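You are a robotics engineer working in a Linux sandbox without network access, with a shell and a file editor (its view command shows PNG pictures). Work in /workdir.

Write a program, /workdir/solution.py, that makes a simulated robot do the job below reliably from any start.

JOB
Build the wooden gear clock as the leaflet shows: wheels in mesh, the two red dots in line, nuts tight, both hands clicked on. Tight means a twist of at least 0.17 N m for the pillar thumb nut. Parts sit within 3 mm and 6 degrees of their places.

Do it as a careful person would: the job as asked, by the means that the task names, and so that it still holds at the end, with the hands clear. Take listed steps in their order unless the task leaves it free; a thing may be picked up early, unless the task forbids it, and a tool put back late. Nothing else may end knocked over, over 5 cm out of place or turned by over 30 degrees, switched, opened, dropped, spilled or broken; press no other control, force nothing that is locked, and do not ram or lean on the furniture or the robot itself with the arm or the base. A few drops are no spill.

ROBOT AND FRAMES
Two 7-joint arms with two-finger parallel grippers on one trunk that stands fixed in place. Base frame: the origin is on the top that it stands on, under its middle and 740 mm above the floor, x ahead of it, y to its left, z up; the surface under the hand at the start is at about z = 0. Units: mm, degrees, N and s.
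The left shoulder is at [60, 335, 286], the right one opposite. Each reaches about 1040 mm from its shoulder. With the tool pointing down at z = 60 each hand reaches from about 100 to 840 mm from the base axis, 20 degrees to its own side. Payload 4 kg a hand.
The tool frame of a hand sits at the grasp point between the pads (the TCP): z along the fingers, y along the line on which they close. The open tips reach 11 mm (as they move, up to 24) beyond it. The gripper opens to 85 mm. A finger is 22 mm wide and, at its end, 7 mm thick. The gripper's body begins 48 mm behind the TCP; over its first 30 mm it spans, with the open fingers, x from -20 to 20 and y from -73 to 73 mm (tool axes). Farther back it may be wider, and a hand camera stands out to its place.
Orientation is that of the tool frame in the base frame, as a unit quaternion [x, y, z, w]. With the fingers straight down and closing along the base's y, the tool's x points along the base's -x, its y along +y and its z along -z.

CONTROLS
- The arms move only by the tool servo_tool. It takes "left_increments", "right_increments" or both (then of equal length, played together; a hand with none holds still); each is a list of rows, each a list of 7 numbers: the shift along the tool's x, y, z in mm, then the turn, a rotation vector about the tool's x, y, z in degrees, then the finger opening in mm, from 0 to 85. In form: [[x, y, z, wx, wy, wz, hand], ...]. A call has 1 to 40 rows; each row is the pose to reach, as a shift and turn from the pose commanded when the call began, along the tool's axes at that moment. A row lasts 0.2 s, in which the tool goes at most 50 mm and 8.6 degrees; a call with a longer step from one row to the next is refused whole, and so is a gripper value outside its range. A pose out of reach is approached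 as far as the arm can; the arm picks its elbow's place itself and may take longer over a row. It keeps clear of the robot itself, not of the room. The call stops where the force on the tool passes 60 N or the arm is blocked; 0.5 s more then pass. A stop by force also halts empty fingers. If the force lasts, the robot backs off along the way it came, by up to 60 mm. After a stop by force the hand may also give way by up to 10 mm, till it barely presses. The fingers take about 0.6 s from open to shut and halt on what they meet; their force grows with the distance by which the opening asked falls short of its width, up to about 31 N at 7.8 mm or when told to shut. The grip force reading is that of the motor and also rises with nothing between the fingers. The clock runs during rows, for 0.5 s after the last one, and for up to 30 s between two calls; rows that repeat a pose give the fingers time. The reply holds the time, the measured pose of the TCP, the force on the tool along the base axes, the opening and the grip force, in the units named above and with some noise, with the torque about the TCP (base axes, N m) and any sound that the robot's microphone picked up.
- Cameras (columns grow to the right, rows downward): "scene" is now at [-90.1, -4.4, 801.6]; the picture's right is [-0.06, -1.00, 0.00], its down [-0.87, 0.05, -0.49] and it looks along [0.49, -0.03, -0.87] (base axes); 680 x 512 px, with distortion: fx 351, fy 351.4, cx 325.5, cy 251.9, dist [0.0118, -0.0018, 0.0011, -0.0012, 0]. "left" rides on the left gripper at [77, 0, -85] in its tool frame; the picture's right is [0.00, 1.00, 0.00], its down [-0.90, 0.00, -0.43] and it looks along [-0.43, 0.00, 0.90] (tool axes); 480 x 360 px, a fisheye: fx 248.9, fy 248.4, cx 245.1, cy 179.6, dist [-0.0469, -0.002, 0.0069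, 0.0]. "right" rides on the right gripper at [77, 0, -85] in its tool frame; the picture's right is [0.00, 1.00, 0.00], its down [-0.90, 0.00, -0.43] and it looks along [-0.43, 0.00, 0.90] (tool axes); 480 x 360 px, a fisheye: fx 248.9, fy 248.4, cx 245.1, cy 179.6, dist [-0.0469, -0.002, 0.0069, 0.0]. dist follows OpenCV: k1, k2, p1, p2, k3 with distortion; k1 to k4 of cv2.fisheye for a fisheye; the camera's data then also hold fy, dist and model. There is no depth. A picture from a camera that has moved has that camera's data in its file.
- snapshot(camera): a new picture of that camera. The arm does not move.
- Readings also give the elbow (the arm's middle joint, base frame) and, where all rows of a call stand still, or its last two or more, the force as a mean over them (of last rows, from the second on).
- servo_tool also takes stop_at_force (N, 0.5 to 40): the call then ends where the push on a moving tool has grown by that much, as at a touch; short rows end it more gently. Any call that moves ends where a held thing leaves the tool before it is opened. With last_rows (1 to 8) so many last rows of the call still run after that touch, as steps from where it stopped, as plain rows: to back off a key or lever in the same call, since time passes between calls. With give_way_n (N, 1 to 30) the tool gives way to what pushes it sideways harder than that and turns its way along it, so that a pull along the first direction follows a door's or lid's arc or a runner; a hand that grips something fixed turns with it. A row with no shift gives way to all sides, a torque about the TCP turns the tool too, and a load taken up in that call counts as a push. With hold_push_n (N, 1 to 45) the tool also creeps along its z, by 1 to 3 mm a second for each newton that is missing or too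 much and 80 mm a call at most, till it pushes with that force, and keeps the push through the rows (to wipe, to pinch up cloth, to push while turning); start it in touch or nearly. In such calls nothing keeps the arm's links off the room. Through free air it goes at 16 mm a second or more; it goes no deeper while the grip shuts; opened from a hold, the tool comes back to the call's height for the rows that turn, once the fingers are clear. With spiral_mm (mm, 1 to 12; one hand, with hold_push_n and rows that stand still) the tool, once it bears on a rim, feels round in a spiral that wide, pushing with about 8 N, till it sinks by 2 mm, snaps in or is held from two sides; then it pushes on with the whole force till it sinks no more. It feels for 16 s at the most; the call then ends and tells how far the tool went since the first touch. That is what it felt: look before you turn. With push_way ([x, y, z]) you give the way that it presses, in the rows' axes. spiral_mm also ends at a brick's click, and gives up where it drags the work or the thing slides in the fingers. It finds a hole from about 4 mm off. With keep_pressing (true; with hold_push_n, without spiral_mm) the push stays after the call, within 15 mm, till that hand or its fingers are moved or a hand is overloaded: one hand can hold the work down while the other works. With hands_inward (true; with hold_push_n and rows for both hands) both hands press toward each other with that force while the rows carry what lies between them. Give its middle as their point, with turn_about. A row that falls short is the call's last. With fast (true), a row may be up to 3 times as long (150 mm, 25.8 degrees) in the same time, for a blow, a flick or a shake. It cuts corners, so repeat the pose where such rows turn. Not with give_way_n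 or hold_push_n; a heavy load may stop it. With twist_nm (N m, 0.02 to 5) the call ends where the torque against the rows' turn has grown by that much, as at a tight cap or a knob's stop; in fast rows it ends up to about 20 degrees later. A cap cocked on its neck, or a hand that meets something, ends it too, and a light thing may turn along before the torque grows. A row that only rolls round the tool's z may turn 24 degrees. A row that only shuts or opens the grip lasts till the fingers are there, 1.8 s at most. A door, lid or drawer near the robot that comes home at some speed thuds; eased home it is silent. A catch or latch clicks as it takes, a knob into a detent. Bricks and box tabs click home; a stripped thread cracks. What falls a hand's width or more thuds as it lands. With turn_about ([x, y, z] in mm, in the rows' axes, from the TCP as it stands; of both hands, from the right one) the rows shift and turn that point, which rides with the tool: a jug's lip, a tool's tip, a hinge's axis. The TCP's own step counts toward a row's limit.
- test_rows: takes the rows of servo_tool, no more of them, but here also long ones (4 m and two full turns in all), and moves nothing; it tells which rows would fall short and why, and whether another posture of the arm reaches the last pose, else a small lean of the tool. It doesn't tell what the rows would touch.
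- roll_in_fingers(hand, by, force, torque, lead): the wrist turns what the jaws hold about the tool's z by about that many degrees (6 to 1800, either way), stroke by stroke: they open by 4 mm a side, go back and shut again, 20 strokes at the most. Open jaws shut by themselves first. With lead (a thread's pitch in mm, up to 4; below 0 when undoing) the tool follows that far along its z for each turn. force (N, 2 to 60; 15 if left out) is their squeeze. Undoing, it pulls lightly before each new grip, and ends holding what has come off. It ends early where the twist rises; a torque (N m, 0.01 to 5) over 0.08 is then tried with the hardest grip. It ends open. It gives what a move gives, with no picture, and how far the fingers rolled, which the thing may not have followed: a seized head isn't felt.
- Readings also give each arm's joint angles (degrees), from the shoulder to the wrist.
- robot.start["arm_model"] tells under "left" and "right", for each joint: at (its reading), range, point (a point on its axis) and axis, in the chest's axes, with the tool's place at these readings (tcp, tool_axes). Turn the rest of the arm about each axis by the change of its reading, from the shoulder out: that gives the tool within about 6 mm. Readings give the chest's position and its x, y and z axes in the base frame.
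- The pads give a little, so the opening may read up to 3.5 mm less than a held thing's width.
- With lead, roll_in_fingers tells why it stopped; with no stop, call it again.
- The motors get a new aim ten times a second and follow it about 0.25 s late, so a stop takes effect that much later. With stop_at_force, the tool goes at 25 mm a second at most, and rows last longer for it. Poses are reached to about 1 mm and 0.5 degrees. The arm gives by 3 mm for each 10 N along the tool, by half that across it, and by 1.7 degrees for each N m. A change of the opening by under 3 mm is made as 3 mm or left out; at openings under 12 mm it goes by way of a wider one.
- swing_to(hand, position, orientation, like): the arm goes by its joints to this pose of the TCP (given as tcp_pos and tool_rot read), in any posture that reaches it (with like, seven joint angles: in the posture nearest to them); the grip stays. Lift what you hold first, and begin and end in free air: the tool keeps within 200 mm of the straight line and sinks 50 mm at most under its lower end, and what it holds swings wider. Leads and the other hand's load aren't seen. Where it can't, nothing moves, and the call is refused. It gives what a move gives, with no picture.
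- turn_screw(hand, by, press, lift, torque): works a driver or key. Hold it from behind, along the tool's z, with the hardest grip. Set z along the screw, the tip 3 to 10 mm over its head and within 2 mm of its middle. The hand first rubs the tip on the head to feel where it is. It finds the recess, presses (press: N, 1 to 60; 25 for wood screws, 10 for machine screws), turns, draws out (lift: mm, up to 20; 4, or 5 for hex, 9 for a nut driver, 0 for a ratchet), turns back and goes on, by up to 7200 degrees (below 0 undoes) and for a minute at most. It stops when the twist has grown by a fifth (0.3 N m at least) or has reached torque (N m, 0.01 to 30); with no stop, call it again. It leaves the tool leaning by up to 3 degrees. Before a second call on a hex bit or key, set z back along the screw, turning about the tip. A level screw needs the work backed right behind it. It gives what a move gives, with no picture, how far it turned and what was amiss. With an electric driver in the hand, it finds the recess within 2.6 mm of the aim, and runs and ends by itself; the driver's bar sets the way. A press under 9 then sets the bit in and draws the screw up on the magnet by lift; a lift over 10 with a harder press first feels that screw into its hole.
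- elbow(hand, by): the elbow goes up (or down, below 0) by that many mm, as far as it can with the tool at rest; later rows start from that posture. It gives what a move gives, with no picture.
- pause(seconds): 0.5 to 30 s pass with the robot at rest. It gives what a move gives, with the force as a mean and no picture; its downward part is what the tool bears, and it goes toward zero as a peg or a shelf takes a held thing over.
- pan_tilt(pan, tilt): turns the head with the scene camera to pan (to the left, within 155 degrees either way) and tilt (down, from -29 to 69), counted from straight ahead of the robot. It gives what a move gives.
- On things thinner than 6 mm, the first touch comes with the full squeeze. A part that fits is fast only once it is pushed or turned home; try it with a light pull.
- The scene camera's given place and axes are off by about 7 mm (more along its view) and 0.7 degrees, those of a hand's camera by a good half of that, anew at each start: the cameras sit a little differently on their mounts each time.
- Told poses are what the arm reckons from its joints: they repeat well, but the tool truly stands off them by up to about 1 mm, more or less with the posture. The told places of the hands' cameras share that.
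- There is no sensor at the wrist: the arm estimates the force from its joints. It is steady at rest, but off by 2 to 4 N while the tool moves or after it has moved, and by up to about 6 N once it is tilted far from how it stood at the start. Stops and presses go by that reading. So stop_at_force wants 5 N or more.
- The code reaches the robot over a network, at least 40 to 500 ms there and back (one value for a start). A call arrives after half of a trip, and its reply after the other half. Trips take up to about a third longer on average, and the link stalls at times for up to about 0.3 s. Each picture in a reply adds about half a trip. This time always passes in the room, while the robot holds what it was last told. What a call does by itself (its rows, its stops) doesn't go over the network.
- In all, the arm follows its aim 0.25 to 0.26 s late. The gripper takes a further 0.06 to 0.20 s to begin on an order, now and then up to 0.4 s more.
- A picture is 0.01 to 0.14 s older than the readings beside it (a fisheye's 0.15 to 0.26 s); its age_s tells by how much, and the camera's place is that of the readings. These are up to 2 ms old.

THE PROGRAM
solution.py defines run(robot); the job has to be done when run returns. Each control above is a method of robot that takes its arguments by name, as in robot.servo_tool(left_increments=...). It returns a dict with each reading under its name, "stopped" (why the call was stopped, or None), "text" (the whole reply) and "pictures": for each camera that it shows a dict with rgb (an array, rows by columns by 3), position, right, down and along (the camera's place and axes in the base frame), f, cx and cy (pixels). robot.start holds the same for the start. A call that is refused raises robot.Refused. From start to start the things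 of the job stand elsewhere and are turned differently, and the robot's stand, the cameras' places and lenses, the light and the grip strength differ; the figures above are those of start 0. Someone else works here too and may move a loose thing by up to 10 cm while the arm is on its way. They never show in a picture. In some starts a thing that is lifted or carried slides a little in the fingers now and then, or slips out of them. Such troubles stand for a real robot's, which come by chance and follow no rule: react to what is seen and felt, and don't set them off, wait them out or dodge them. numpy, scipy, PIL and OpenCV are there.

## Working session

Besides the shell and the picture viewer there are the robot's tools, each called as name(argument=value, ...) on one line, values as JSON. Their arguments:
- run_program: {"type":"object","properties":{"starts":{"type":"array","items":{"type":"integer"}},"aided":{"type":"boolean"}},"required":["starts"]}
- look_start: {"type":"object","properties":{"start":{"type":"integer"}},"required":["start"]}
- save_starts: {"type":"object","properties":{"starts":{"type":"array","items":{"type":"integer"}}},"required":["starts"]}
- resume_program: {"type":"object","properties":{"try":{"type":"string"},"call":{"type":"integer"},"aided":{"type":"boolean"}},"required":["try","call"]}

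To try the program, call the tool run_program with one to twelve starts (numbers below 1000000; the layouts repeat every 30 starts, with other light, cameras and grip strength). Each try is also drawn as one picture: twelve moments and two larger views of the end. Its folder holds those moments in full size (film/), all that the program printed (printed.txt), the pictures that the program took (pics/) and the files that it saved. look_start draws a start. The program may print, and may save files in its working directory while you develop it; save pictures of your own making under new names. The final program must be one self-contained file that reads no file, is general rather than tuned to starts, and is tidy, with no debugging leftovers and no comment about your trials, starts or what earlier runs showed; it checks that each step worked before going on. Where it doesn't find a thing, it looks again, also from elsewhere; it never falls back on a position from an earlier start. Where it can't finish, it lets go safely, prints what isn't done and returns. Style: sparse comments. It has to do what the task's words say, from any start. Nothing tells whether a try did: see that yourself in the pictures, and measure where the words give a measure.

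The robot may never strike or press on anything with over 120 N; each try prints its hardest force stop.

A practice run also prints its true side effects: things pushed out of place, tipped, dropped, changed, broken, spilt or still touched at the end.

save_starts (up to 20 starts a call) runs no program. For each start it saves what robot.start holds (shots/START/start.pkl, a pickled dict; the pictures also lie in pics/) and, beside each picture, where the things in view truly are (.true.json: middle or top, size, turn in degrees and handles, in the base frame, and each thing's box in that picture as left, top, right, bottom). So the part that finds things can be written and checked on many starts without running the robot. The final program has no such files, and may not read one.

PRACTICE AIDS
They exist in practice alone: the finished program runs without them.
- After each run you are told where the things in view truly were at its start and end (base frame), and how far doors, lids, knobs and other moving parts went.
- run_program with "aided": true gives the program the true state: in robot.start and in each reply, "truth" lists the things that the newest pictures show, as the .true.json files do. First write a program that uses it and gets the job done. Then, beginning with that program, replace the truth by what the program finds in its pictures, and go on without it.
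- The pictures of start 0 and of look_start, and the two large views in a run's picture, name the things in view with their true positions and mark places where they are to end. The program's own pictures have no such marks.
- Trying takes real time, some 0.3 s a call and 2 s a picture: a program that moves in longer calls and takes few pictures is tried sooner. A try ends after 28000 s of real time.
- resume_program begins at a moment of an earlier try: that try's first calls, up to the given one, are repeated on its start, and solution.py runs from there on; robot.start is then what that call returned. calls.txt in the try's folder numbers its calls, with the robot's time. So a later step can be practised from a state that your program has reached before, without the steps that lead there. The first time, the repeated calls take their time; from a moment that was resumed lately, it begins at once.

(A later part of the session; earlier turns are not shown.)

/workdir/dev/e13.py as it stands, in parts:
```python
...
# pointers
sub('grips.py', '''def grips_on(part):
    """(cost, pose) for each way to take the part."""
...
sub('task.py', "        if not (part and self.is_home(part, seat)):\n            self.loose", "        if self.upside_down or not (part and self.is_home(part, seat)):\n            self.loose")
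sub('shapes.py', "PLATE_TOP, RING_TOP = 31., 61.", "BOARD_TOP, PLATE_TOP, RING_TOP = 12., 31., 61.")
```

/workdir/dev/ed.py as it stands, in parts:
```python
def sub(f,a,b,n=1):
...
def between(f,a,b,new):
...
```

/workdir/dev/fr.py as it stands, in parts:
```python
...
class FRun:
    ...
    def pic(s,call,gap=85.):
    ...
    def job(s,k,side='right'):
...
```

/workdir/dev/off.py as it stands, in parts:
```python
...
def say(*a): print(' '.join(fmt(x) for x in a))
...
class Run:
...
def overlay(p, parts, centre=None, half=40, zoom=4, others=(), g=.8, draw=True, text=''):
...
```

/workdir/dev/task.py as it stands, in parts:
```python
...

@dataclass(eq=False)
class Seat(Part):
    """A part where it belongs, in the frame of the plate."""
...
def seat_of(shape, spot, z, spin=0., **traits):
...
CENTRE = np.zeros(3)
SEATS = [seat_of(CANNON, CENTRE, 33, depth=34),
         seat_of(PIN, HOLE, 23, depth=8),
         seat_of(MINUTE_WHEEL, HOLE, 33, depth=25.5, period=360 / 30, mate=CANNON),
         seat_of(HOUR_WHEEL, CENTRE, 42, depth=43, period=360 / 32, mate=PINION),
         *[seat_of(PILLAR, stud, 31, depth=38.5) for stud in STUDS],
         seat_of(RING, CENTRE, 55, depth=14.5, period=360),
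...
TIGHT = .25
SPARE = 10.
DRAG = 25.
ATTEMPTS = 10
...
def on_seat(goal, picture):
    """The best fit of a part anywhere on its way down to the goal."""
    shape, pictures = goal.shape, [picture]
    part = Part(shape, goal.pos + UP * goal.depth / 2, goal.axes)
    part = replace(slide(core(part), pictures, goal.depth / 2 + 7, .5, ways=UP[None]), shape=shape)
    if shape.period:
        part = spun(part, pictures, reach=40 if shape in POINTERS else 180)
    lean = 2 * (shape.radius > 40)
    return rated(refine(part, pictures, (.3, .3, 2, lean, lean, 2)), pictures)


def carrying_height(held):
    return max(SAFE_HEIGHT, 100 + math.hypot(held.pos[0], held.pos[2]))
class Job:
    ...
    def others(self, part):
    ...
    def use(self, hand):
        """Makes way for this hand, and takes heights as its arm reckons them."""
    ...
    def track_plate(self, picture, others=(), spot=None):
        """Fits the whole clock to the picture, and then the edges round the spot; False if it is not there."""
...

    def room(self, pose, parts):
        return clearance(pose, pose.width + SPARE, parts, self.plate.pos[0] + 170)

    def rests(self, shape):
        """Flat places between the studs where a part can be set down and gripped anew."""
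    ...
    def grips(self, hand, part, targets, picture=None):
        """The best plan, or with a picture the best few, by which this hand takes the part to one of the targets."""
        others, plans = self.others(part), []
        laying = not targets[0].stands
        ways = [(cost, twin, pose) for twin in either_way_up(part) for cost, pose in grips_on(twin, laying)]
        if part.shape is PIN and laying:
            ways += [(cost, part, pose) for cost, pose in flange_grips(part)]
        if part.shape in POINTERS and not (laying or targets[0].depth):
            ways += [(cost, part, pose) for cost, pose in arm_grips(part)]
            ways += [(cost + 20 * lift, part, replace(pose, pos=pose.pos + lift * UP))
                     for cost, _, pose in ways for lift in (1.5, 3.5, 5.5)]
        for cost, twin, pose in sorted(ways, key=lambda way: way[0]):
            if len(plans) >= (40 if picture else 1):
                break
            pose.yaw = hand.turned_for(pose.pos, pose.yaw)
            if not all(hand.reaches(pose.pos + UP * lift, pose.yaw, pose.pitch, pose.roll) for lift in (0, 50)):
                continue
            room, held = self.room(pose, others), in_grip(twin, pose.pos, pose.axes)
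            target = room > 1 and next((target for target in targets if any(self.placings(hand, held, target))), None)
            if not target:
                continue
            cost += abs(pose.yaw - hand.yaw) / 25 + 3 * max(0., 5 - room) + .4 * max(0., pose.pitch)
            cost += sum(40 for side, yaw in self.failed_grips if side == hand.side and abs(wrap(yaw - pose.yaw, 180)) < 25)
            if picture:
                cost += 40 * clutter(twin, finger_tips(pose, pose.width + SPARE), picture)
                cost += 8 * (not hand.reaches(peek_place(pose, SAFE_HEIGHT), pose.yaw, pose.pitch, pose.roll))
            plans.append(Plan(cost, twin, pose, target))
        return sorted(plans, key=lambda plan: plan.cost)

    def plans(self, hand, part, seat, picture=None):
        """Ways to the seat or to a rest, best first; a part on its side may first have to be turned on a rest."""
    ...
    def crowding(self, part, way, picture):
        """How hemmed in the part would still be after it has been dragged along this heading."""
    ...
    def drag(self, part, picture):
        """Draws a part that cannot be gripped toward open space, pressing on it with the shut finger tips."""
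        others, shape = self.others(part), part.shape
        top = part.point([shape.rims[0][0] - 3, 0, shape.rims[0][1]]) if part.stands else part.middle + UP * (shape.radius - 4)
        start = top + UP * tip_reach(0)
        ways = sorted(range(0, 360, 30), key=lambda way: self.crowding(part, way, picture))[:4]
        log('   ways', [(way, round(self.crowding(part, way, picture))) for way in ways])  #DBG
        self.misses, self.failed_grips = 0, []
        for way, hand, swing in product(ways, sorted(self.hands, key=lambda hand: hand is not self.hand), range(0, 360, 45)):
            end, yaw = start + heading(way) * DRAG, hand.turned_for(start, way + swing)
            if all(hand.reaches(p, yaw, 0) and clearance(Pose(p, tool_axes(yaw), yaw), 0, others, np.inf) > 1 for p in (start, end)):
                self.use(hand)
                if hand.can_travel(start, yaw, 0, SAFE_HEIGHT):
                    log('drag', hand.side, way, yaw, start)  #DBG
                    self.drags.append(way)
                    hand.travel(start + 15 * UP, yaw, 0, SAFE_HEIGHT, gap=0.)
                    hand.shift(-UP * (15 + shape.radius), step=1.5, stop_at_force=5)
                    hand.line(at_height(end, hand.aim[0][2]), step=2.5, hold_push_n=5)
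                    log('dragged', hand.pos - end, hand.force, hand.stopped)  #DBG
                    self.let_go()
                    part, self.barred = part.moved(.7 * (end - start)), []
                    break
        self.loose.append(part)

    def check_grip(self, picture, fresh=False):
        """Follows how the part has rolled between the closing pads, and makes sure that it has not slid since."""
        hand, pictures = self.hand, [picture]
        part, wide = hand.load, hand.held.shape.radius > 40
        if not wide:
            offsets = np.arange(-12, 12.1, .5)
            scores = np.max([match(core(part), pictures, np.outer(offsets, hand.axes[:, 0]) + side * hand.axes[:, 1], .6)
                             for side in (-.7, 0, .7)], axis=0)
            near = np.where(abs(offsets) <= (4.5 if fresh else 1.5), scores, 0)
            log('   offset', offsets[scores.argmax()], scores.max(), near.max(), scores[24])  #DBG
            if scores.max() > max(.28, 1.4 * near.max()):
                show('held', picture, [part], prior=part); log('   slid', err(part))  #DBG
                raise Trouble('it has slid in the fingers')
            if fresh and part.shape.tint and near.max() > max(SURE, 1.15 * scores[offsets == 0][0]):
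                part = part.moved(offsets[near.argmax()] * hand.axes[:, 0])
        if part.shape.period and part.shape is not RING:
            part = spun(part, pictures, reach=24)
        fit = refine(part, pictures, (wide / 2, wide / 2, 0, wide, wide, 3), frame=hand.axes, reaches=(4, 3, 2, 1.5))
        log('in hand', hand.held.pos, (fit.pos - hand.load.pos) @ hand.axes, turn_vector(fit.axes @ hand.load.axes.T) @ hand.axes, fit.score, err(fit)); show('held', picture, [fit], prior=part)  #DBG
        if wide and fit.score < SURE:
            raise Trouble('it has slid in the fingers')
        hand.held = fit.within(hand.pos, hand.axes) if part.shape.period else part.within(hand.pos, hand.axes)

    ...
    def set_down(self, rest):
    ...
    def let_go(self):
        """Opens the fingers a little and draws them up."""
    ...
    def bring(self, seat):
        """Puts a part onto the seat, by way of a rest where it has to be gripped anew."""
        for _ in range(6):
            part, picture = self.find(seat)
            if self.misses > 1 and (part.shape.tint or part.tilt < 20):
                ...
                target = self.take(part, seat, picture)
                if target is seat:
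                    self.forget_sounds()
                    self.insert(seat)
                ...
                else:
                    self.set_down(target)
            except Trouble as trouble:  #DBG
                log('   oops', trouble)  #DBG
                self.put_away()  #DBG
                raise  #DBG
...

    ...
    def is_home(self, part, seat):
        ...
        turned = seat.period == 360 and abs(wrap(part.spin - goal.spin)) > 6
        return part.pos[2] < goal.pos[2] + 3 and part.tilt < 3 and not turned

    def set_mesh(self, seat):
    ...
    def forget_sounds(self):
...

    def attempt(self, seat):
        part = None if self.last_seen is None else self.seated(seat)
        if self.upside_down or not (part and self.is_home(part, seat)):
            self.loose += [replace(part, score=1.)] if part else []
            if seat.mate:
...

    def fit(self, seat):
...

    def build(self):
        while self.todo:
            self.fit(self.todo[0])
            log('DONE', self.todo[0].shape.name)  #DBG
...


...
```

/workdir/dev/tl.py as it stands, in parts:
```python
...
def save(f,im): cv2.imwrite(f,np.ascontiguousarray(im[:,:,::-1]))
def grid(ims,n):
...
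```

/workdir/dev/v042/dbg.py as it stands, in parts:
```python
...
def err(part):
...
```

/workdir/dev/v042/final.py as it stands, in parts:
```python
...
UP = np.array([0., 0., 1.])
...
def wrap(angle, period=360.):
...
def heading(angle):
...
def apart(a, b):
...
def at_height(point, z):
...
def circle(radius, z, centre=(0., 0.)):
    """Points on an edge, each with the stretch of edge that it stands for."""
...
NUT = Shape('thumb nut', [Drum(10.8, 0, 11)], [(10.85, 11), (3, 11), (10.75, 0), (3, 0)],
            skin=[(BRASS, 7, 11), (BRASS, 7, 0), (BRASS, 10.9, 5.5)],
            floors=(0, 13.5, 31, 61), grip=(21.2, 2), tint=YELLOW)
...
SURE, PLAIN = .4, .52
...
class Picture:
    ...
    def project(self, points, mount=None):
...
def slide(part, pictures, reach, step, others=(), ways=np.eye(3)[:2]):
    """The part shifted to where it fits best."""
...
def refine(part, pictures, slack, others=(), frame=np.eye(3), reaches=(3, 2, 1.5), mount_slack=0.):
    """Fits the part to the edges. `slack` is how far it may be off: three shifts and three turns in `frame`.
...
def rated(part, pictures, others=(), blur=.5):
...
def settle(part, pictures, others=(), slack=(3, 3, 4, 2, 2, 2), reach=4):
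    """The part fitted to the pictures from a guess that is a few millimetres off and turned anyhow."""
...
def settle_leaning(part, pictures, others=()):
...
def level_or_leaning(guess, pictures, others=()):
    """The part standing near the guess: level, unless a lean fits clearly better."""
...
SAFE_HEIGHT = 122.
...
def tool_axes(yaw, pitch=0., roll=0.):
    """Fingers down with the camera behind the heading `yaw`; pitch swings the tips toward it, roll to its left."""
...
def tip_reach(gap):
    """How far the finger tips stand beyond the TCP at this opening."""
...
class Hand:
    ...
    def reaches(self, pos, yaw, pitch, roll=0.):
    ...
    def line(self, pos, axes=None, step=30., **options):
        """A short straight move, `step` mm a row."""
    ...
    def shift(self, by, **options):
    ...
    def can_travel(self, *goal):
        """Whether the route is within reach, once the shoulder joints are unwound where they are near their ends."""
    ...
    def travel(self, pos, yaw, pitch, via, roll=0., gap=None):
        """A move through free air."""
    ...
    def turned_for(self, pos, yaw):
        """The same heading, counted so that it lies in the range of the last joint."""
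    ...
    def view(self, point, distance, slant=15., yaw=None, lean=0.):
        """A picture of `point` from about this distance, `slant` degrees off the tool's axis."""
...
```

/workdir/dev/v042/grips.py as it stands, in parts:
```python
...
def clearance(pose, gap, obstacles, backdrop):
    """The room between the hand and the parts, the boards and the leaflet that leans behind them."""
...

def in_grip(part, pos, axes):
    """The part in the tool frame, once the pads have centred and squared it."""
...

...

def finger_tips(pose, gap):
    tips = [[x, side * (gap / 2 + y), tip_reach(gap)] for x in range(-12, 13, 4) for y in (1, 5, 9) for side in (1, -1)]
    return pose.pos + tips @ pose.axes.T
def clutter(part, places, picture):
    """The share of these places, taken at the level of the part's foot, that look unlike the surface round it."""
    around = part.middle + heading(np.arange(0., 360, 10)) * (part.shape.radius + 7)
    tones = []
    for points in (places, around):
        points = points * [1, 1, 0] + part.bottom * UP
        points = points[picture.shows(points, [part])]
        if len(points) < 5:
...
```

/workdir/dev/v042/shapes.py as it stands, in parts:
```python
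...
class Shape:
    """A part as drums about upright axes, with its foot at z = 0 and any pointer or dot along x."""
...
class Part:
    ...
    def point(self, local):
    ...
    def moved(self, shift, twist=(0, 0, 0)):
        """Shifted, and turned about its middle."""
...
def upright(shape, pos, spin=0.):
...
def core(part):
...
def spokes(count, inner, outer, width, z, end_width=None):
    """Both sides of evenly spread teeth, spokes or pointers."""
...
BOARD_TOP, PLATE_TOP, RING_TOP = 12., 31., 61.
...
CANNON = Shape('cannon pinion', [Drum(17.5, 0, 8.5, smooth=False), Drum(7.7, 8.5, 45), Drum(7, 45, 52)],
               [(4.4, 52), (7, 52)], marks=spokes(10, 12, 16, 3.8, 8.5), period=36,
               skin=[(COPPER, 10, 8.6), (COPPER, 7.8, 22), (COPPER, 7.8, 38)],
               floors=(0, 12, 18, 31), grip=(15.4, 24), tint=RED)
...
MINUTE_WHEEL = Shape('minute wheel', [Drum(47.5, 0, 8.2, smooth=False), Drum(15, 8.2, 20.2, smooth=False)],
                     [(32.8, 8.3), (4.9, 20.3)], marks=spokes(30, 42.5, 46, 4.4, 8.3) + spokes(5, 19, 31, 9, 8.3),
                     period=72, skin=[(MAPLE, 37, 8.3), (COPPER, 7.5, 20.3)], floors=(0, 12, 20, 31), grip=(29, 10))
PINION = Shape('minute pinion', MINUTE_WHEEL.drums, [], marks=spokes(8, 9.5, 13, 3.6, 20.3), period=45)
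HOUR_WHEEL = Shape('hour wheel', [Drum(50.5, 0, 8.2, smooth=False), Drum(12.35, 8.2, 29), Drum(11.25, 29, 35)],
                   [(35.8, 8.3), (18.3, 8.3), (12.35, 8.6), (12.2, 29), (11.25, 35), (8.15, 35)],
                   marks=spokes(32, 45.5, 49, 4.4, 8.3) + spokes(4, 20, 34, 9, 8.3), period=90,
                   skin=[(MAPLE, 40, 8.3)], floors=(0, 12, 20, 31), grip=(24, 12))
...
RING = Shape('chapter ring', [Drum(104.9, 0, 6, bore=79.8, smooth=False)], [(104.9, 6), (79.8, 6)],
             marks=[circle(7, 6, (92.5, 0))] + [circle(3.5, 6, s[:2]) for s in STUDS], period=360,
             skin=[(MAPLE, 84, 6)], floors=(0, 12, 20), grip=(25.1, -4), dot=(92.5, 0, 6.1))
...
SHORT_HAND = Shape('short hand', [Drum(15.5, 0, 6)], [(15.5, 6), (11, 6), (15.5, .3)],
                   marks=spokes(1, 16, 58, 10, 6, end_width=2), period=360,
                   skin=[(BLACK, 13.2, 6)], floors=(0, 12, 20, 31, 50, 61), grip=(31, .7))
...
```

```bash
cd /workdir/dev; cat dbg.py mk.py ed.py
```

```text
# ---- development only
import base64, pickle, time, traceback
DBG = dict(call=CALL0, t=0., truth=[], n=0, t0=time.time())
NAMES = {'back plate': 'walnut back plate', 'arbor pin': 'brass arbor pin', 'thumb nut': 'pillar thumb nut',
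         'short hand': 'short black pointer', 'long hand': 'long black pointer'}


def fmt(x):
    if isinstance(x, (float, np.floating)):
        return '%.2f' % x if abs(x) < 10 else '%.1f' % x
    if isinstance(x, (np.ndarray, list, tuple)):
        return '[' + ' '.join(fmt(v) for v in x) + ']'
    return str(x)


def log(*a):
    with open('log.txt', 'a') as f:
        f.write('%d %.0fs ' % (DBG['call'], DBG['t']) + ' '.join(fmt(x) for x in a) + '\n')


def err(part):
    name = NAMES.get(part.shape.name, part.shape.name)
    T = [t for t in DBG['truth'] if t['name'] == name]
    if not T:
        return ''
    mid = part.point([0, 0, 35]) if 'plate' in name else part.point([{'short hand': 17, 'long hand': 33}.get(part.shape.name, 0), 0, part.shape.height / 2])
    t = min(T, key=lambda t: np.linalg.norm(mid - t['centre']))
    return 'ERR' + fmt((mid - t['centre']).round(1)) + ' T%d' % t['tilt'] + (' S%.1f' % wrap(part.spin - t['yaw'] - 90, part.shape.period) if part.shape.period else '')


def nut_truth(robot, hand):
    if not DBG['truth']:
        return ''
    robot and robot.snapshot(camera=hand.side)
    return [(t['centre'], t['yaw']) for t in DBG['truth'] if ('nut' in t['name'] and apart(t['centre'], hand.pos) < 30) or 'plate' in t['name']]


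def tag_picture(p):
    p.call = DBG['call']
    DBG.setdefault('pics', {})[p.call] = dict(side=p.hand.side, tool=p.tool, truth=DBG['truth'])


def packed(p):
    return p and (p.shape.name, p.pos, p.axes, p.score)


def show(tag, p, parts, others=(), centre=None, prior=None):
    DBG.setdefault('cases', []).append(dict(tag=tag, call=p.call, mount=p.hand.mount.copy(), part=packed(parts[0]), prior=packed(prior), others=[packed(o) for o in others], built=[packed(b) for b in DBG['job'].built]))
    with open('cases.pkl', 'wb') as f:
        pickle.dump((DBG['pics'], DBG['cases']), f)
    c = p.project(parts[0].middle if centre is None else centre)
    r = 14 if centre is not None else max(14, parts[0].shape.radius, parts[0].shape.height / 2)
    half = float(np.clip(1.6 * r * p.pixels_per_mm(parts[0].middle), 35, 200))
    zoom = 160 / half
    M = np.array([[zoom, 0, zoom * (half - c[0])], [0, zoom, zoom * (half - c[1])]], float)
    im = cv2.warpAffine((255 * (p.rgb / 255) ** .8).astype(np.uint8), M, (320, 320), flags=cv2.INTER_CUBIC)
    for q in parts:
        for u, v in p.project(p.trace(q, others)[0]) @ M[:, :2].T + M[:, 2]:
            if 0 <= u < 319 and 0 <= v < 319:
                im[int(v):int(v) + 2, int(u):int(u) + 2] = (0, 255, 255)
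    im = np.ascontiguousarray(im[::-1, ::-1, ::-1])
    DBG['n'] += 1
    cv2.putText(im, '%d %s %.2f' % (DBG['call'], tag, parts[0].score), (4, 14), 0, .5, (0, 255, 255))
    DBG.setdefault('ims', []).append((DBG['call'], tag, cv2.imencode('.jpg', im)[1].tobytes()))
    with open('shown.pkl', 'wb') as f:
        pickle.dump(DBG['ims'], f)


CHANCE = {'cannon pinion': .25, 'arbor pin': .3, 'minute wheel': .35, 'hour wheel': .35, 'ring pillar': .15, 'chapter ring': .35, 'thumb nut': .22, 'short hand': .7, 'long hand': .7}


def maybe_drop(kw):
    import random
    job = DBG['job']
    hand, step = job.hand, len(SEATS) - len(job.todo)
    key = hand.side + '_increments'
    if not hand.held or key not in kw or len(kw) > 1:
        return False
    if step not in DBG.setdefault('drops', {}):
        r = random.Random('%s %d %d' % (DBG['seed'], step, DROPS))
        DBG['drops'][step] = [r.choice([0, 1, 1, 1, 1, 1, 1, 2, 3, 4]) if r.random() < CHANCE[hand.held.shape.name] else -1, r.random()]
    plan = DBG['drops'][step]
    plan[0] -= 1
    if plan[0] != -1:
        return False
    rows = kw[key][:1 + int(plan[1] * len(kw[key]))]
    kw[key] = rows + [rows[-1][:6] + [min(85., hand.gap + 8)]] * 4
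    log('   DROP', hand.held.shape.name, len(rows), hand.aim[0] + hand.aim[1] @ rows[-1][:3])
    return True


class Spy:
    def __init__(self, robot):
        self.robot, self.start, self.Refused = robot, robot.start, robot.Refused
        DBG['truth'] = robot.start.get('truth', [])
        DBG['seed'] = SEED or int(np.asarray(robot.start['pictures']['scene']['rgb'])[::16, ::16].sum())
        log('seed', DBG['seed'])

    def __getattr__(self, name):
        def call(**kw):
            DBG['call'] += 1
            try:
                dropped = name == 'servo_tool' and DROPS and maybe_drop(kw)
                o = getattr(self.robot, name)(**kw)
                if dropped:
                    o = dict(o, stopped='the held thing left the tool')
            except self.Refused as e:
                log('REFUSED', name, e)
                raise
            DBG['t'] = o.get('time', DBG['t'])
            if name == 'servo_tool':
                DBG['tq'] = {s: o[s + '_wrist_torque'][2] for s in ('left', 'right')}
            if name == 'snapshot':
                DBG['truth'] = o.get('truth', [])
            if name == 'test_rows':
                if 'fall short' in o['text']:
                    log('   ~', o['text'][o['text'].rfind('(row'):][:70].replace('\n', ' '))
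            else:
                extra = [l for l in o['text'].splitlines() if l.startswith('heard') or 'short' in l[:60] or (l.startswith('stopped') and 'stop_at_force' not in kw)]
                if extra:
                    log('   !', name, ' | '.join(extra)[:260])
            return o
        return call


SHAPES = {s.name: s for s in (PLATE, CANNON, PIN, PINION, MINUTE_WHEEL, HOUR_WHEEL, PILLAR, RING, NUT, SHORT_HAND, LONG_HAND)}


def checkpoint(job):
    pack = lambda p: (p.shape.name, p.pos.tolist(), p.axes.tolist(), float(p.score))
    state = dict(plate=pack(job.plate), levels={k: float(v) for k, v in job.levels.items()}, done=len(SEATS) - len(job.todo), built=[pack(p) for p in job.built],
                 loose=[pack(p) for p in job.loose], mounts=[h.mount.tolist() for h in job.hands], parked=[h.parked for h in job.hands], hand=job.hands.index(job.hand))
    with open('states.txt', 'a') as f:
        f.write('%d %r\n' % (DBG['call'], state))
    log('== step', state['done'], job.todo[0].shape.name, 'real %.0f' % (time.time() - DBG['t0']))
    if DBG.pop('mid', False):
        job.last_seen = job.hand.pos
    if state['done'] >= STOP_AT:
        raise Trouble('dev stop')


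def restore(job):
    global STATE, STOP_AT
    DBG['job'] = job
    if MIDS:
        STATE = MIDS[min(MIDS, key=lambda t: abs(t - job.robot.start['time']))]
        DBG['call'], DBG['mid'], STOP_AT = STATE['call'], True, STATE['done'] + 1 + (STATE['done'] == 5)
    if not STATE:
        return False
    unpack = lambda p: Part(SHAPES[p[0]], np.array(p[1]), np.array(p[2]), p[3])
    job.plate, job.levels, job.todo = unpack(STATE['plate']), STATE['levels'], SEATS[STATE['done']:]
    job.built, job.loose = [unpack(p) for p in STATE['built']], [unpack(p) for p in STATE['loose']]
    for h, m, k in zip(job.hands, STATE['mounts'], STATE['parked']):
        h.mount, h.parked = np.array(m), k
    job.hand = job.hands[STATE.get('hand', int(STATE['parked'][0]))]
    return True
# usage: mk.py [final] [stop=N] [tries=N] [resume=RUN:STEP]
import sys, glob, re, ast, os
os.chdir('/workdir/dev')
o = dict(a.split('=') if '=' in a else (a, 1) for a in sys.argv[1:])
src = [open(f + '.py').read().strip('\n') for f in ('head', 'shapes', 'vision', 'motion', 'grips', 'task')]
text = '\n\n\n'.join(src) + '\n'
if 'final' in o:
    text = text.replace("        if not restore(job):  #DBG\n            job.survey()", "        job.survey()")
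    text = ''.join(l for l in text.splitlines(True) if '#DBG' not in l)
else:
    state, call = None, 0
    if 'resume' in o:
        run, step = o['resume'].split(':')
        d = sorted(glob.glob(f'../runs/{run}*'))[0]
        for l in open(d + '/states.txt'):
            c, s = l.split(' ', 1); s = ast.literal_eval(s)
            if s['done'] == int(step): state, call = s, int(c)
        print('resume', os.path.basename(d), 'call', call)
    mids = {}
    for item in o['mid'].split(',') if 'mid' in o else ():
        run, at = item.split(':'); at = int(at)
        d = sorted(glob.glob(f'../runs/{run}*'))[0]
        s = [ast.literal_eval(l.split(' ', 1)[1]) for l in open(d + '/states.txt') if int(l.split()[0]) <= at][-1]
        lines = [l.split() for l in open(d + '/log.txt') if int(l.split()[0]) <= at]
        side = [l[3] for l in lines if l[2] == 'grip'][-1]
        place = [float(v) for v in re.search(r'\[(.*?)\]', ' '.join([l for l in lines if l[2] == 'inspected'][-1])).group(1).split()]
        s['hand'] = int(side == 'right'); s['parked'] = [side == 'right', side == 'left']; s['call'] = at
        s['loose'] = [p for p in s['loose'] if sum((a - b) ** 2 for a, b in zip(p[1], place)) > 100]
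        mids[[float(l.split()[1]) for l in open(d + '/calls.txt') if l.split()[0] == str(at)][0]] = s
    text += f"\n\nMIDS = {mids!r}"
    text += f"\n\nSTATE, CALL0, STOP_AT, MAX_TRIES, DROPS, SEED = {state!r}, {call}, {o.get('stop', 99)}, {o.get('tries', 8)}, {o.get('drops', 0)}, {1 if state or mids else 0}\n" + open('dbg.py').read()
compile(text, 'solution.py', 'exec')
open('../solution.py', 'w').write(text)
print(len(text.splitlines()), 'lines')
def sub(f,a,b,n=1):
    f='/workdir/dev/'+f; s=open(f).read(); assert s.count(a)>=1,(f,a); assert n==0 or s.count(a)==1,('many',f,a); open(f,'w').write(s.replace(a,b))
def between(f,a,b,new):
    f='/workdir/dev/'+f; s=open(f).read(); i=s.index(a); j=s.index(b,i) if b else len(s); open(f,'w').write(s[:i]+new+s[j:])
```

```bash
cd /workdir/dev; python3 cs.py 042_start188 565 720 1 7 .42
```

```text
38 222 222
```

View /workdir/v/a.png

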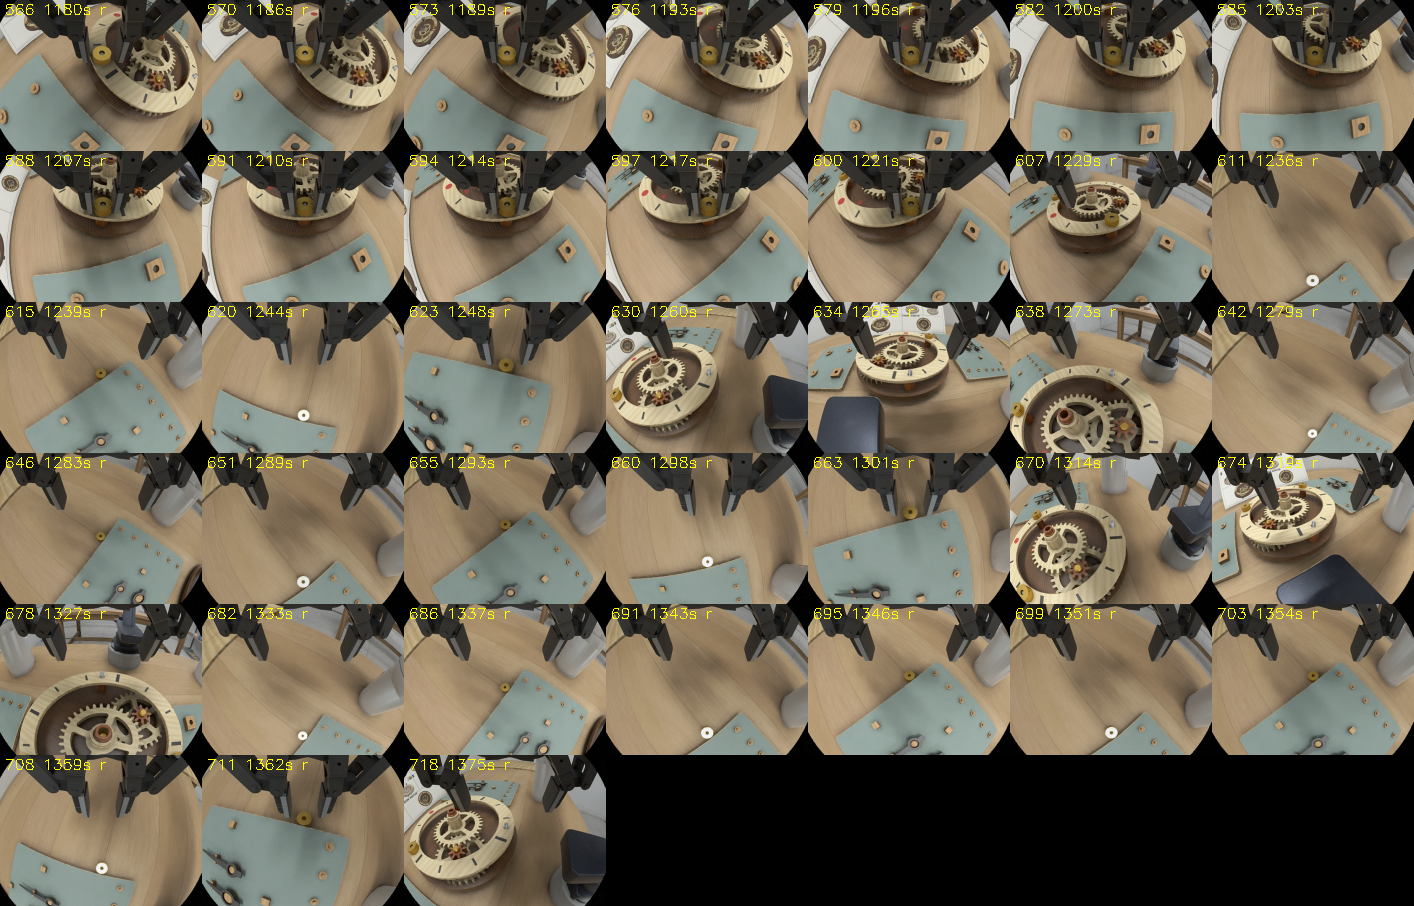

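```bash
cd /workdir/dev; cat > e16.py <<'E'
from ed import *
# ring resting on the stud tips
sub('task.py','''    lean = 2 * (shape.radius > 40)
    return rated(refine(part, pictures, (.3, .3, 2, lean, lean, 2)), pictures)
''','''    lean = 2 * (shape.radius > 40)
    part = rated(refine(part, pictures, (.3, .3, 2, lean, lean, 2)), pictures)
    cocked = settle_leaning(part, pictures) if lean else part
    return cocked if cocked.score > part.score + .15 else part
''')
sub('task.py','''        return part.pos[2] < goal.pos[2] + 3 and part.tilt < 3 and not turned
''','''        doubtful = seat.shape is RING and part.score < .62
        return part.pos[2] < goal.pos[2] + 3 and part.tilt < 3 and apart(part.pos, goal.pos) < 4 and not (turned or doubtful)
''')
# hemmed-in parts
sub('grips.py','''    """The share of these places, taken at the level of the part's foot, that look unlike the surface round it."""
    around = part.middle + heading(np.arange(0., 360, 10)) * (part.shape.radius + 7)
    tones = []
    for points in (places, around):
        points = points * [1, 1, 0] + part.bottom * UP
''','''    """The share of these places that look unlike the surface round the part, such as a board beside it."""
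    around = part.middle + heading(np.arange(0., 360, 10)) * (part.shape.radius + 7)
    eye, level, tones = picture.eye, max(part.bottom, BOARD_TOP), []
    for points in (places, around):
        points = eye + (points * [1, 1, 0] + level * UP - eye) * (eye[2] - part.bottom) / (eye[2] - level)
''')
sub('task.py','''        for cost, twin, pose in sorted(ways, key=lambda way: way[0]):
            if len(plans) >= (40 if picture else 1):
                break
''','''        wary = bool(picture and self.failed_grips)
        if wary and part.stands and part.shape.tint:
            ways += [(cost + 10, part, replace(pose, pos=pose.pos + aside * heading(pose.yaw)))
                     for cost, _, pose in ways for aside in (-4.5, 4.5) if abs(pose.pitch) < 20]
        if wary:
            ways = [(cost + 100 * math.sqrt(clutter(twin, finger_tips(pose), picture)), twin, pose) for cost, twin, pose in ways]
        for cost, twin, pose in sorted(ways, key=lambda way: way[0]):
            if len(plans) >= (40 if picture else 1):
                break
''')
sub('task.py','''finger_tips(pose, pose.width + SPARE), picture)''','''finger_tips(pose), picture)''')
sub('grips.py','''def finger_tips(pose, gap):
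''','''def finger_tips(pose):
    gap = pose.width + SPARE
''')
sub('task.py','''SPARE = 10.
''','')
sub('grips.py','''@dataclass
class Pose:''','''SPARE = 10.  # how much wider than a part the fingers open


@dataclass
class Pose:''')
between('task.py','''        others, shape = self.others(part), part.shape
        top = part.point([shape.rims''','''    def check_grip''','''        others, shape = self.others(part), part.shape
        radius, z = shape.rims[0]
        top = part.point([0 if shape.tint else radius - 3, 0, z]) if part.stands else part.middle + UP * (shape.radius - 4)
        ways = sorted(range(0, 360, 30), key=lambda way: self.crowding(part, way, picture))[:4]
        log('   ways', [(way, round(self.crowding(part, way, picture))) for way in ways])  #DBG
        hands, self.misses = sorted(self.hands, key=lambda hand: hand is not self.hand), 0
        for pitch, way, hand, swing in product((0, 16, -16, 32, -32), ways, hands, range(0, 360, 45)):
            yaw = hand.turned_for(top, way + swing)
            axes = tool_axes(yaw, pitch)
            start = top - axes @ [11 * np.sign(pitch), 0, tip_reach(0)]
            end = start + heading(way) * DRAG
            if all(hand.reaches(p, yaw, pitch) and self.room(Pose(p, axes, yaw), others, 0) > 1 for p in (start, end)):
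                self.use(hand)
                if hand.can_travel(start, yaw, pitch, SAFE_HEIGHT):
                    log('drag', hand.side, way, yaw, pitch, start)  #DBG
                    self.drags.append(way)
                    hand.travel(start + 15 * UP, yaw, pitch, SAFE_HEIGHT, gap=0.)
                    hand.shift(-UP * (15 + shape.radius), step=1.5, stop_at_force=5)
                    hand.line(at_height(end, hand.aim[0][2]), step=2.5, hold_push_n=5, push_way=(-UP @ axes).tolist())
                    log('dragged', hand.pos - end, hand.force, hand.stopped)  #DBG
                    self.let_go()
                    part, self.barred, self.failed_grips = part.moved(.7 * (end - start)), [], []
                    break
        self.loose.append(part)

''')
sub('task.py','''    def room(self, pose, parts):
        return clearance(pose, pose.width + SPARE, parts''','''    def room(self, pose, parts, spare=SPARE):
        return clearance(pose, pose.width + spare, parts''')
# wheels that have left the arbor
sub('shapes.py','''PINION = Shape(''','''MINUTE_GEAR = Shape('minute gear', MINUTE_WHEEL.drums, [], marks=spokes(30, 42.5, 46, 4.4, 8.3), period=12)
PINION = Shape(''')
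sub('task.py','''SEATS = [seat_of(CANNON, CENTRE, 33, depth=34),
''','''CANNON_SEAT = seat_of(CANNON, CENTRE, 33, depth=34)
HOUR_SEAT = seat_of(HOUR_WHEEL, CENTRE, 42, depth=43, period=360 / 32, mate=PINION)
SEATS = [CANNON_SEAT,
''')
sub('task.py','''         seat_of(HOUR_WHEEL, CENTRE, 42, depth=43, period=360 / 32, mate=PINION),
''','''         HOUR_SEAT,
''')
sub('task.py','''                if target is seat:
                    self.forget_sounds()''','''                if target.depth:
                    self.forget_sounds()''')
sub('task.py','''                    self.set_down(target)
            except Trouble as trouble:  #DBG''','''                    self.set_down(target)
                if not seat.depth:
                    return
            except Trouble as trouble:  #DBG''')
sub('task.py','''    def attempt(self, seat):
''','''    def attempt(self, seat):
        if not seat.depth:
            return self.bring(seat)
''')
sub('task.py','''    def build(self):
        while self.todo:
''','''    def check_hour_wheel(self):
        """Where the wheel has left its arbor, lays it aside, so that it and the cannon pinion are fitted anew."""
        goal = self.goal(HOUR_SEAT)
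        pictures = [self.hand.view(goal.middle, 190, 8)]
        wheel = settle(replace(slide(core(goal), pictures, 36, 1.5), shape=HOUR_WHEEL), pictures)
        log('hour wheel', wheel.pos - goal.pos, wheel.score)  #DBG
        if wheel.score > PLAIN and apart(wheel.pos, goal.pos) > 10:
            self.built = [part for part in self.built if part.shape not in (CANNON, HOUR_WHEEL)]
            self.todo[:0] = replace(CANNON_SEAT, period=CANNON.period, mate=MINUTE_GEAR), HOUR_SEAT
            self.loose.append(wheel)
            self.fit(max(self.rests(HOUR_WHEEL), key=lambda rest: apart(self.goal(rest).pos, wheel.pos)))
            self.loose.append(replace(upright(CANNON, wheel.pos + CANNON_SEAT.pos - HOUR_SEAT.pos), score=PLAIN))

    def build(self):
        while self.todo:
            if self.todo[0].shape is SHORT_HAND:
                with suppress(OutOfReach):
                    self.check_hour_wheel()
''')
E
python3 e16.py; grep -n "seated?" ../runs/04[01]*/log.txt | wc -l
python3 - <<'E'
import glob,re,collections,numpy as np
S=collections.defaultdict(list)
for f in sorted(glob.glob('/workdir/runs/0[34]*/log.txt')):
    cur=None; last=None
    for l in open(f):
        if '== step' in l: cur=' '.join(l.split()[5:-2])
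        if 'seated?' in l:
            m=re.search(r'seated\? \[(.*?)\] (\S+) (\S+) (\S+)',l); last=([float(x) for x in m.group(1).split()],float(m.group(2)),float(m.group(4)),f)
        if ' DONE ' in l and last: S[cur].append(last); last=None
for k,v in S.items():
    d=np.array([np.hypot(*x[0][:2]) for x in v]); s=np.array([x[2] for x in v])
    print(k,len(v),'lateral max %.2f p95 %.2f'%(d.max(),np.percentile(d,95)),'score min %.2f p5 %.2f'%(s.min(),np.percentile(s,5)))
E
```

```text
784
cannon pinion 46 lateral max 0.98 p95 0.55 score min 0.40 p5 0.44
arbor pin 42 lateral max 0.66 p95 0.40 score min 0.45 p5 0.46
minute wheel 40 lateral max 0.92 p95 0.66 score min 0.63 p5 0.76
hour wheel 39 lateral max 1.09 p95 0.82 score min 0.64 p5 0.64
ring pillar 118 lateral max 0.59 p95 0.50 score min 0.32 p5 0.36
chapter ring 37 lateral max 1.25 p95 0.88 score min 0.88 p5 0.88
thumb nut 104 lateral max 1.07 p95 0.80 score min 0.56 p5 0.59
short hand 24 lateral max 0.56 p95 0.52 score min 0.50 p5 0.51
long hand 23 lateral max 0.43 p95 0.41 score min 0.40 p5 0.40
```

```bash
cd /workdir/dev; cat > t49.py <<'E'
from fr import *
import time
r=FRun('042_start200'); job=r.job(7); seat=SEATS[7]
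for c in (493,497,501,505,509):
    p=r.pic(c); ok=job.track_plate(p,[job.goal(seat)]); g=job.goal(seat); part=on_seat(g,p)
    say(c,ok,part.pos-g.pos,part.tilt,wrap(part.spin-g.spin),part.score,job.is_home(part,seat))
for h in job.hands:
    t=time.time(); pl=list(job.plans(h,part,seat,p)); say(h.side,len(pl),[(round(x.cost),x.pose.pos.round(),round(x.pose.yaw),round(x.pose.pitch),round(x.pose.roll)) for x in pl[:3]],time.time()-t)
r=FRun('042_start188'); job=r.job(10); seat=SEATS[10]
job.track_plate(r.pic(607)); P=[r.pic(611),r.pic(615)]
nut=level_or_leaning(upright(NUT,[242,-457,0]),P); say(nut.pos,nut.score)
h=job.hands[1]; ims=[]
for k in range(4):
    t=time.time(); pl=list(job.plans(h,nut,seat,P[0])); say(k,[(round(x.cost),(x.pose.pos-nut.pos).round(),round(x.pose.yaw),round(x.pose.pitch),round(clutter(nut,finger_tips(x.pose),P[0]),2)) for x in pl[:3]],time.time()-t)
    job.failed_grips.append(('right',pl[0].pose.yaw))
    im=overlay(P[0],[nut],half=45,zoom=4)[::-1,::-1].copy(); c=P[0].project(nut.middle)
    for u,v in P[0].project(finger_tips(pl[0].pose)*[1,1,0]+12*UP): cv2.circle(im,(int((u-c[0]+45)*4),int((v-c[1]+45)*4)),2,(255,0,0),-1)
    ims.append(im)
save(grid(ims,4),'/workdir/v/a.png') if 0 else cv2.imwrite('/workdir/v/a.png',grid(ims,4)[...,::-1])
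os.environ['V']='1'
class Stop(Exception): pass
def stop(*a,**k): raise Stop
for x in job.hands: x.can_travel=lambda *a:True; x.travel=stop; x.park=lambda:None
try: job.drag(nut,P[0])
except Stop: pass
E
python3 t49.py
cat > t50.py <<'E'
from off import *
n=0
for d in sorted(glob.glob('/workdir/runs/04[01]_*'))[:14]:
    try: r=Run(os.path.basename(d))
    except Exception as e: print(d,e); continue
    out=[]
    for c in r.cases:
        if c['tag']=='seated' and c['part'].shape.radius>40:
            p=r.pic(c['call']); a=c['part']; b=settle_leaning(a,[p]); out.append('%s %.2f/%.2f t%.0f%s'%(a.shape.name[:4],a.score,b.score,b.tilt,' !!'+err(a) if b.score>a.score+.15 else ''))
    print(r.name,out)
E
python3 t50.py 2>&1 | grep -v "loose match" | cut -c1-330
```

```text
left [-2.76 2.22 -4.97 -0.06 0.70 0.14] [336.1 43.7 -0.90] 4.52 0.79
right [2.86 -3.99 2.73 0.30 -0.03 0.09] [333.5 43.3 -1.15] 4.55 0.78
493 True [0.03 -0.06 19.5] 0.30 0.26 0.44 False
497 True [1.34 1.61 9.80] 5.89 -1.61 0.88 False
501 True [0.88 1.73 9.75] 6.08 -1.78 0.90 False
505 True [0.60 2.05 9.49] 4.95 -1.85 0.88 False
509 True [-0.04 0.16 18.3] 0.44 0.29 0.44 False
left 40 [[1 [243.0 59.0 92.0] 80 0 0] [3 [426.0 51.0 92.0] 95 0 0] [3 [274.0 -28.0 91.0] 140 0 0]] 0.20
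right 40 [[1 [243.0 59.0 92.0] -100 0 0] [3 [426.0 51.0 92.0] -85 0 0] [3 [274.0 -28.0 91.0] -40 0 0]] 0.19
left [-1.03 -1.06 -5.33 -0.40 0.10 0.26] [239.2 -51.3 -0.47] -7.84 0.81
right [4.27 0.36 6.94 0.05 0.46 -0.10] [237.4 -51.0 -0.57] -7.87 0.84
[241.9 -457.2 -1.15] 0.68
0 [[19 [-0.00 0.00 27.0] -75 -8 0.17] [21 [-0.00 0.00 27.0] -68 -8 0.21] [31 [-0.00 0.00 27.0] -60 -8 0.26]] 0.40
1 [[72 [0.00 0.00 28.0] -308 -24 0.07] [75 [0.00 0.00 28.0] -128 24 0.07] [77 [-1.00 -4.00 28.0] -105 -16 0.14]] 1.95
2 [[91 [1.00 -4.00 27.0] -83 -8 0.07] [97 [1.00 -4.00 27.0] -75 -8 0.10] [99 [-0.00 0.00 27.0] -75 -8 0.17]] 1.98
3 [[102 [-0.00 0.00 27.0] -225 8 0.36] [112 [0.00 0.00 28.0] -308 -24 0.07] [115 [0.00 0.00 28.0] -128 24 0.07]] 1.94
   ways [[210 0] [240 0] [270 0] [300 0]]
drag right 210 -285.0 16 [242.9 -453.3 35.7]
/workdir/runs/040_start121 [Errno 2] No such file or directory: '/workdir/runs/040_start121/cases.pkl'
040_start122 ['minu 0.79/0.79 t0', 'hour 0.65/0.65 t0', 'chap 0.94/0.94 t0']
/workdir/runs/040_start124 [Errno 2] No such file or directory: '/workdir/runs/040_start124/cases.pkl'
040_start126 ['minu 0.81/0.81 t0', 'hour 0.68/0.68 t0', 'chap 0.91/0.91 t0']
040_start127 ['minu 0.78/0.78 t0', 'hour 0.65/0.65 t1', 'chap 0.89/0.89 t0']
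040_start129 ['minu 0.81/0.81 t0', 'hour 0.67/0.67 t0', 'chap 0.92/0.92 t0']
040_start132 ['minu 0.05/0.05 t2', 'minu 0.01/0.01 t3', 'minu 0.04/0.05 t2', 'minu 0.81/0.81 t0', 'hour 0.71/0.71 t0', 'chap 0.92/0.93 t0']
040_start134 ['minu 0.81/0.80 t0', 'hour 0.69/0.69 t0', 'chap 0.92/0.92 t0']
040_start136 ['minu 0.78/0.78 t0', 'hour 0.68/0.68 t0', 'chap 0.93/0.93 t0']
040_start139 ['minu 0.76/0.76 t0', 'hour 0.67/0.67 t0', 'chap 0.94/0.94 t0']
040_start141 ['minu 0.73/0.73 t0', 'hour 0.64/0.64 t0', 'chap 0.93/0.93 t1']
040_start142 ['minu 0.80/0.80 t0', 'hour 0.68/0.68 t0', 'chap 0.89/0.89 t0']
041_start151 ['minu 0.81/0.81 t0', 'hour 0.71/0.71 t1', 'chap 0.16/0.16 t6', 'chap 0.11/0.15 t9', 'chap 0.14/0.17 t5', 'chap 0.91/0.91 t0']
041_start153 ['minu 0.82/0.82 t0', 'hour 0.07/0.07 t1', 'hour 0.03/0.04 t2', 'hour 0.03/0.03 t1', 'hour 0.05/0.05 t3', 'hour 0.04/0.04 t2', 'hour 0.04/0.04 t2', 'hour 0.04/0.04 t2', 'hour 0.07/0.07 t3', 'hour 0.02/0.03 t1', 'hour 0.68/0.68 t0', 'chap 0.93/0.93 t0']
```

View /workdir/v/a.png

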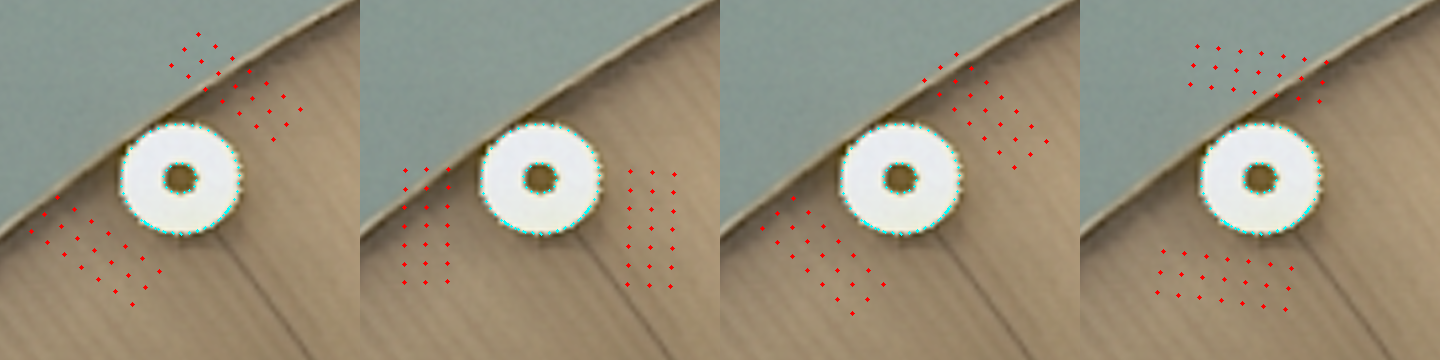

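```bash
cd /workdir/dev; cat > e17.py <<'E'
from ed import *
sub('task.py','''            ways += [(cost + 10, part, replace(pose, pos=pose.pos + aside * heading(pose.yaw)))
                     for cost, _, pose in ways for aside in (-4.5, 4.5) if abs(pose.pitch) < 20]
''','''            ways += [(cost + 10, part, off_centre(pose, part, aside))
                     for cost, _, pose in ways for aside in (-5.5, 5.5) if abs(pose.pitch) < 20]
''')
sub('grips.py','''def in_grip(''','''def off_centre(pose, part, aside):
    """The same grip, with the finger tips this far ahead of the part's axis."""
    tips, ahead = pose.pos + tip_reach(pose.width) * pose.axes[:, 2], heading(pose.yaw)
    return replace(pose, pos=pose.pos + ahead * (aside - (tips - part.pos) @ ahead))


def in_grip(''')
sub('task.py','''            cost += sum(40 for side, yaw in self.failed_grips if side == hand.side and abs(wrap(yaw - pose.yaw, 180)) < 25)
''','''            cost += sum(18 * (abs(wrap(yaw - pose.yaw, 180)) < 25) + 25 * (abs(wrap(yaw - pose.yaw)) < 4)
                        for side, yaw in self.failed_grips if side == hand.side)
''')
E
python3 e17.py; sed -i '3,7d' t49.py; python3 t49.py
```

```text
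  File "/workdir/dev/t49.py", line 3
    t=time.time(); pl=list(job.plans(h,part,seat,p)); say(h.side,len(pl),[(round(x.cost),x.pose.pos.round(),round(x.pose.yaw),round(x.pose.pitch),round(x.pose.roll)) for x in pl[:3]],time.time()-t)
IndentationError: unexpected indent
```

View /workdir/v/a.png

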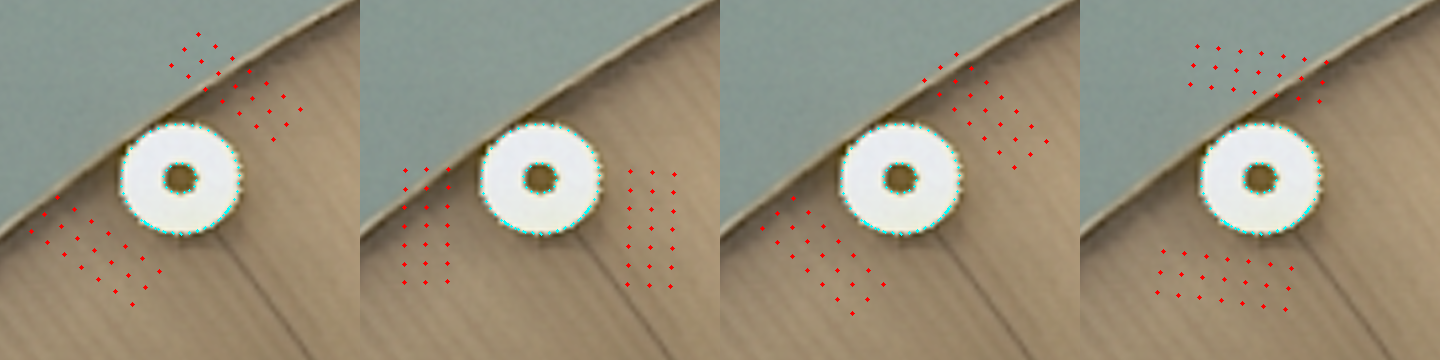

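```bash
cd /workdir/dev; sed -i '3d' t49.py; python3 t49.py
```

```text
left [-1.03 -1.06 -5.33 -0.40 0.10 0.26] [239.2 -51.3 -0.47] -7.84 0.81
right [4.27 0.36 6.94 0.05 0.46 -0.10] [237.4 -51.0 -0.57] -7.87 0.84
[241.9 -457.2 -1.15] 0.68
0 [[19 [-0.00 0.00 27.0] -75 -8 0.17] [21 [-0.00 0.00 27.0] -68 -8 0.21] [31 [-0.00 0.00 27.0] -60 -8 0.26]] 0.42
1 [[33 [-3.00 -12.0 28.0] -105 -16 0.00] [40 [1.00 -9.00 27.0] -83 -8 0.00] [47 [-3.00 -12.0 28.0] -285 16 0.00]] 1.97
2 [[49 [2.00 -9.00 27.0] -255 8 0.00] [58 [1.00 -9.00 27.0] -83 -8 0.00] [64 [3.00 -12.0 28.0] -255 16 0.00]] 1.89
3 [[65 [-3.00 -12.0 28.0] -285 16 0.00] [75 [-5.00 -11.0 28.0] -113 -16 0.05] [76 [1.00 -9.00 27.0] -83 -8 0.00]] 1.86
   ways [[210 0] [240 0] [270 0] [300 0]]
drag right 210 -285.0 16 [242.9 -453.3 35.7]
```

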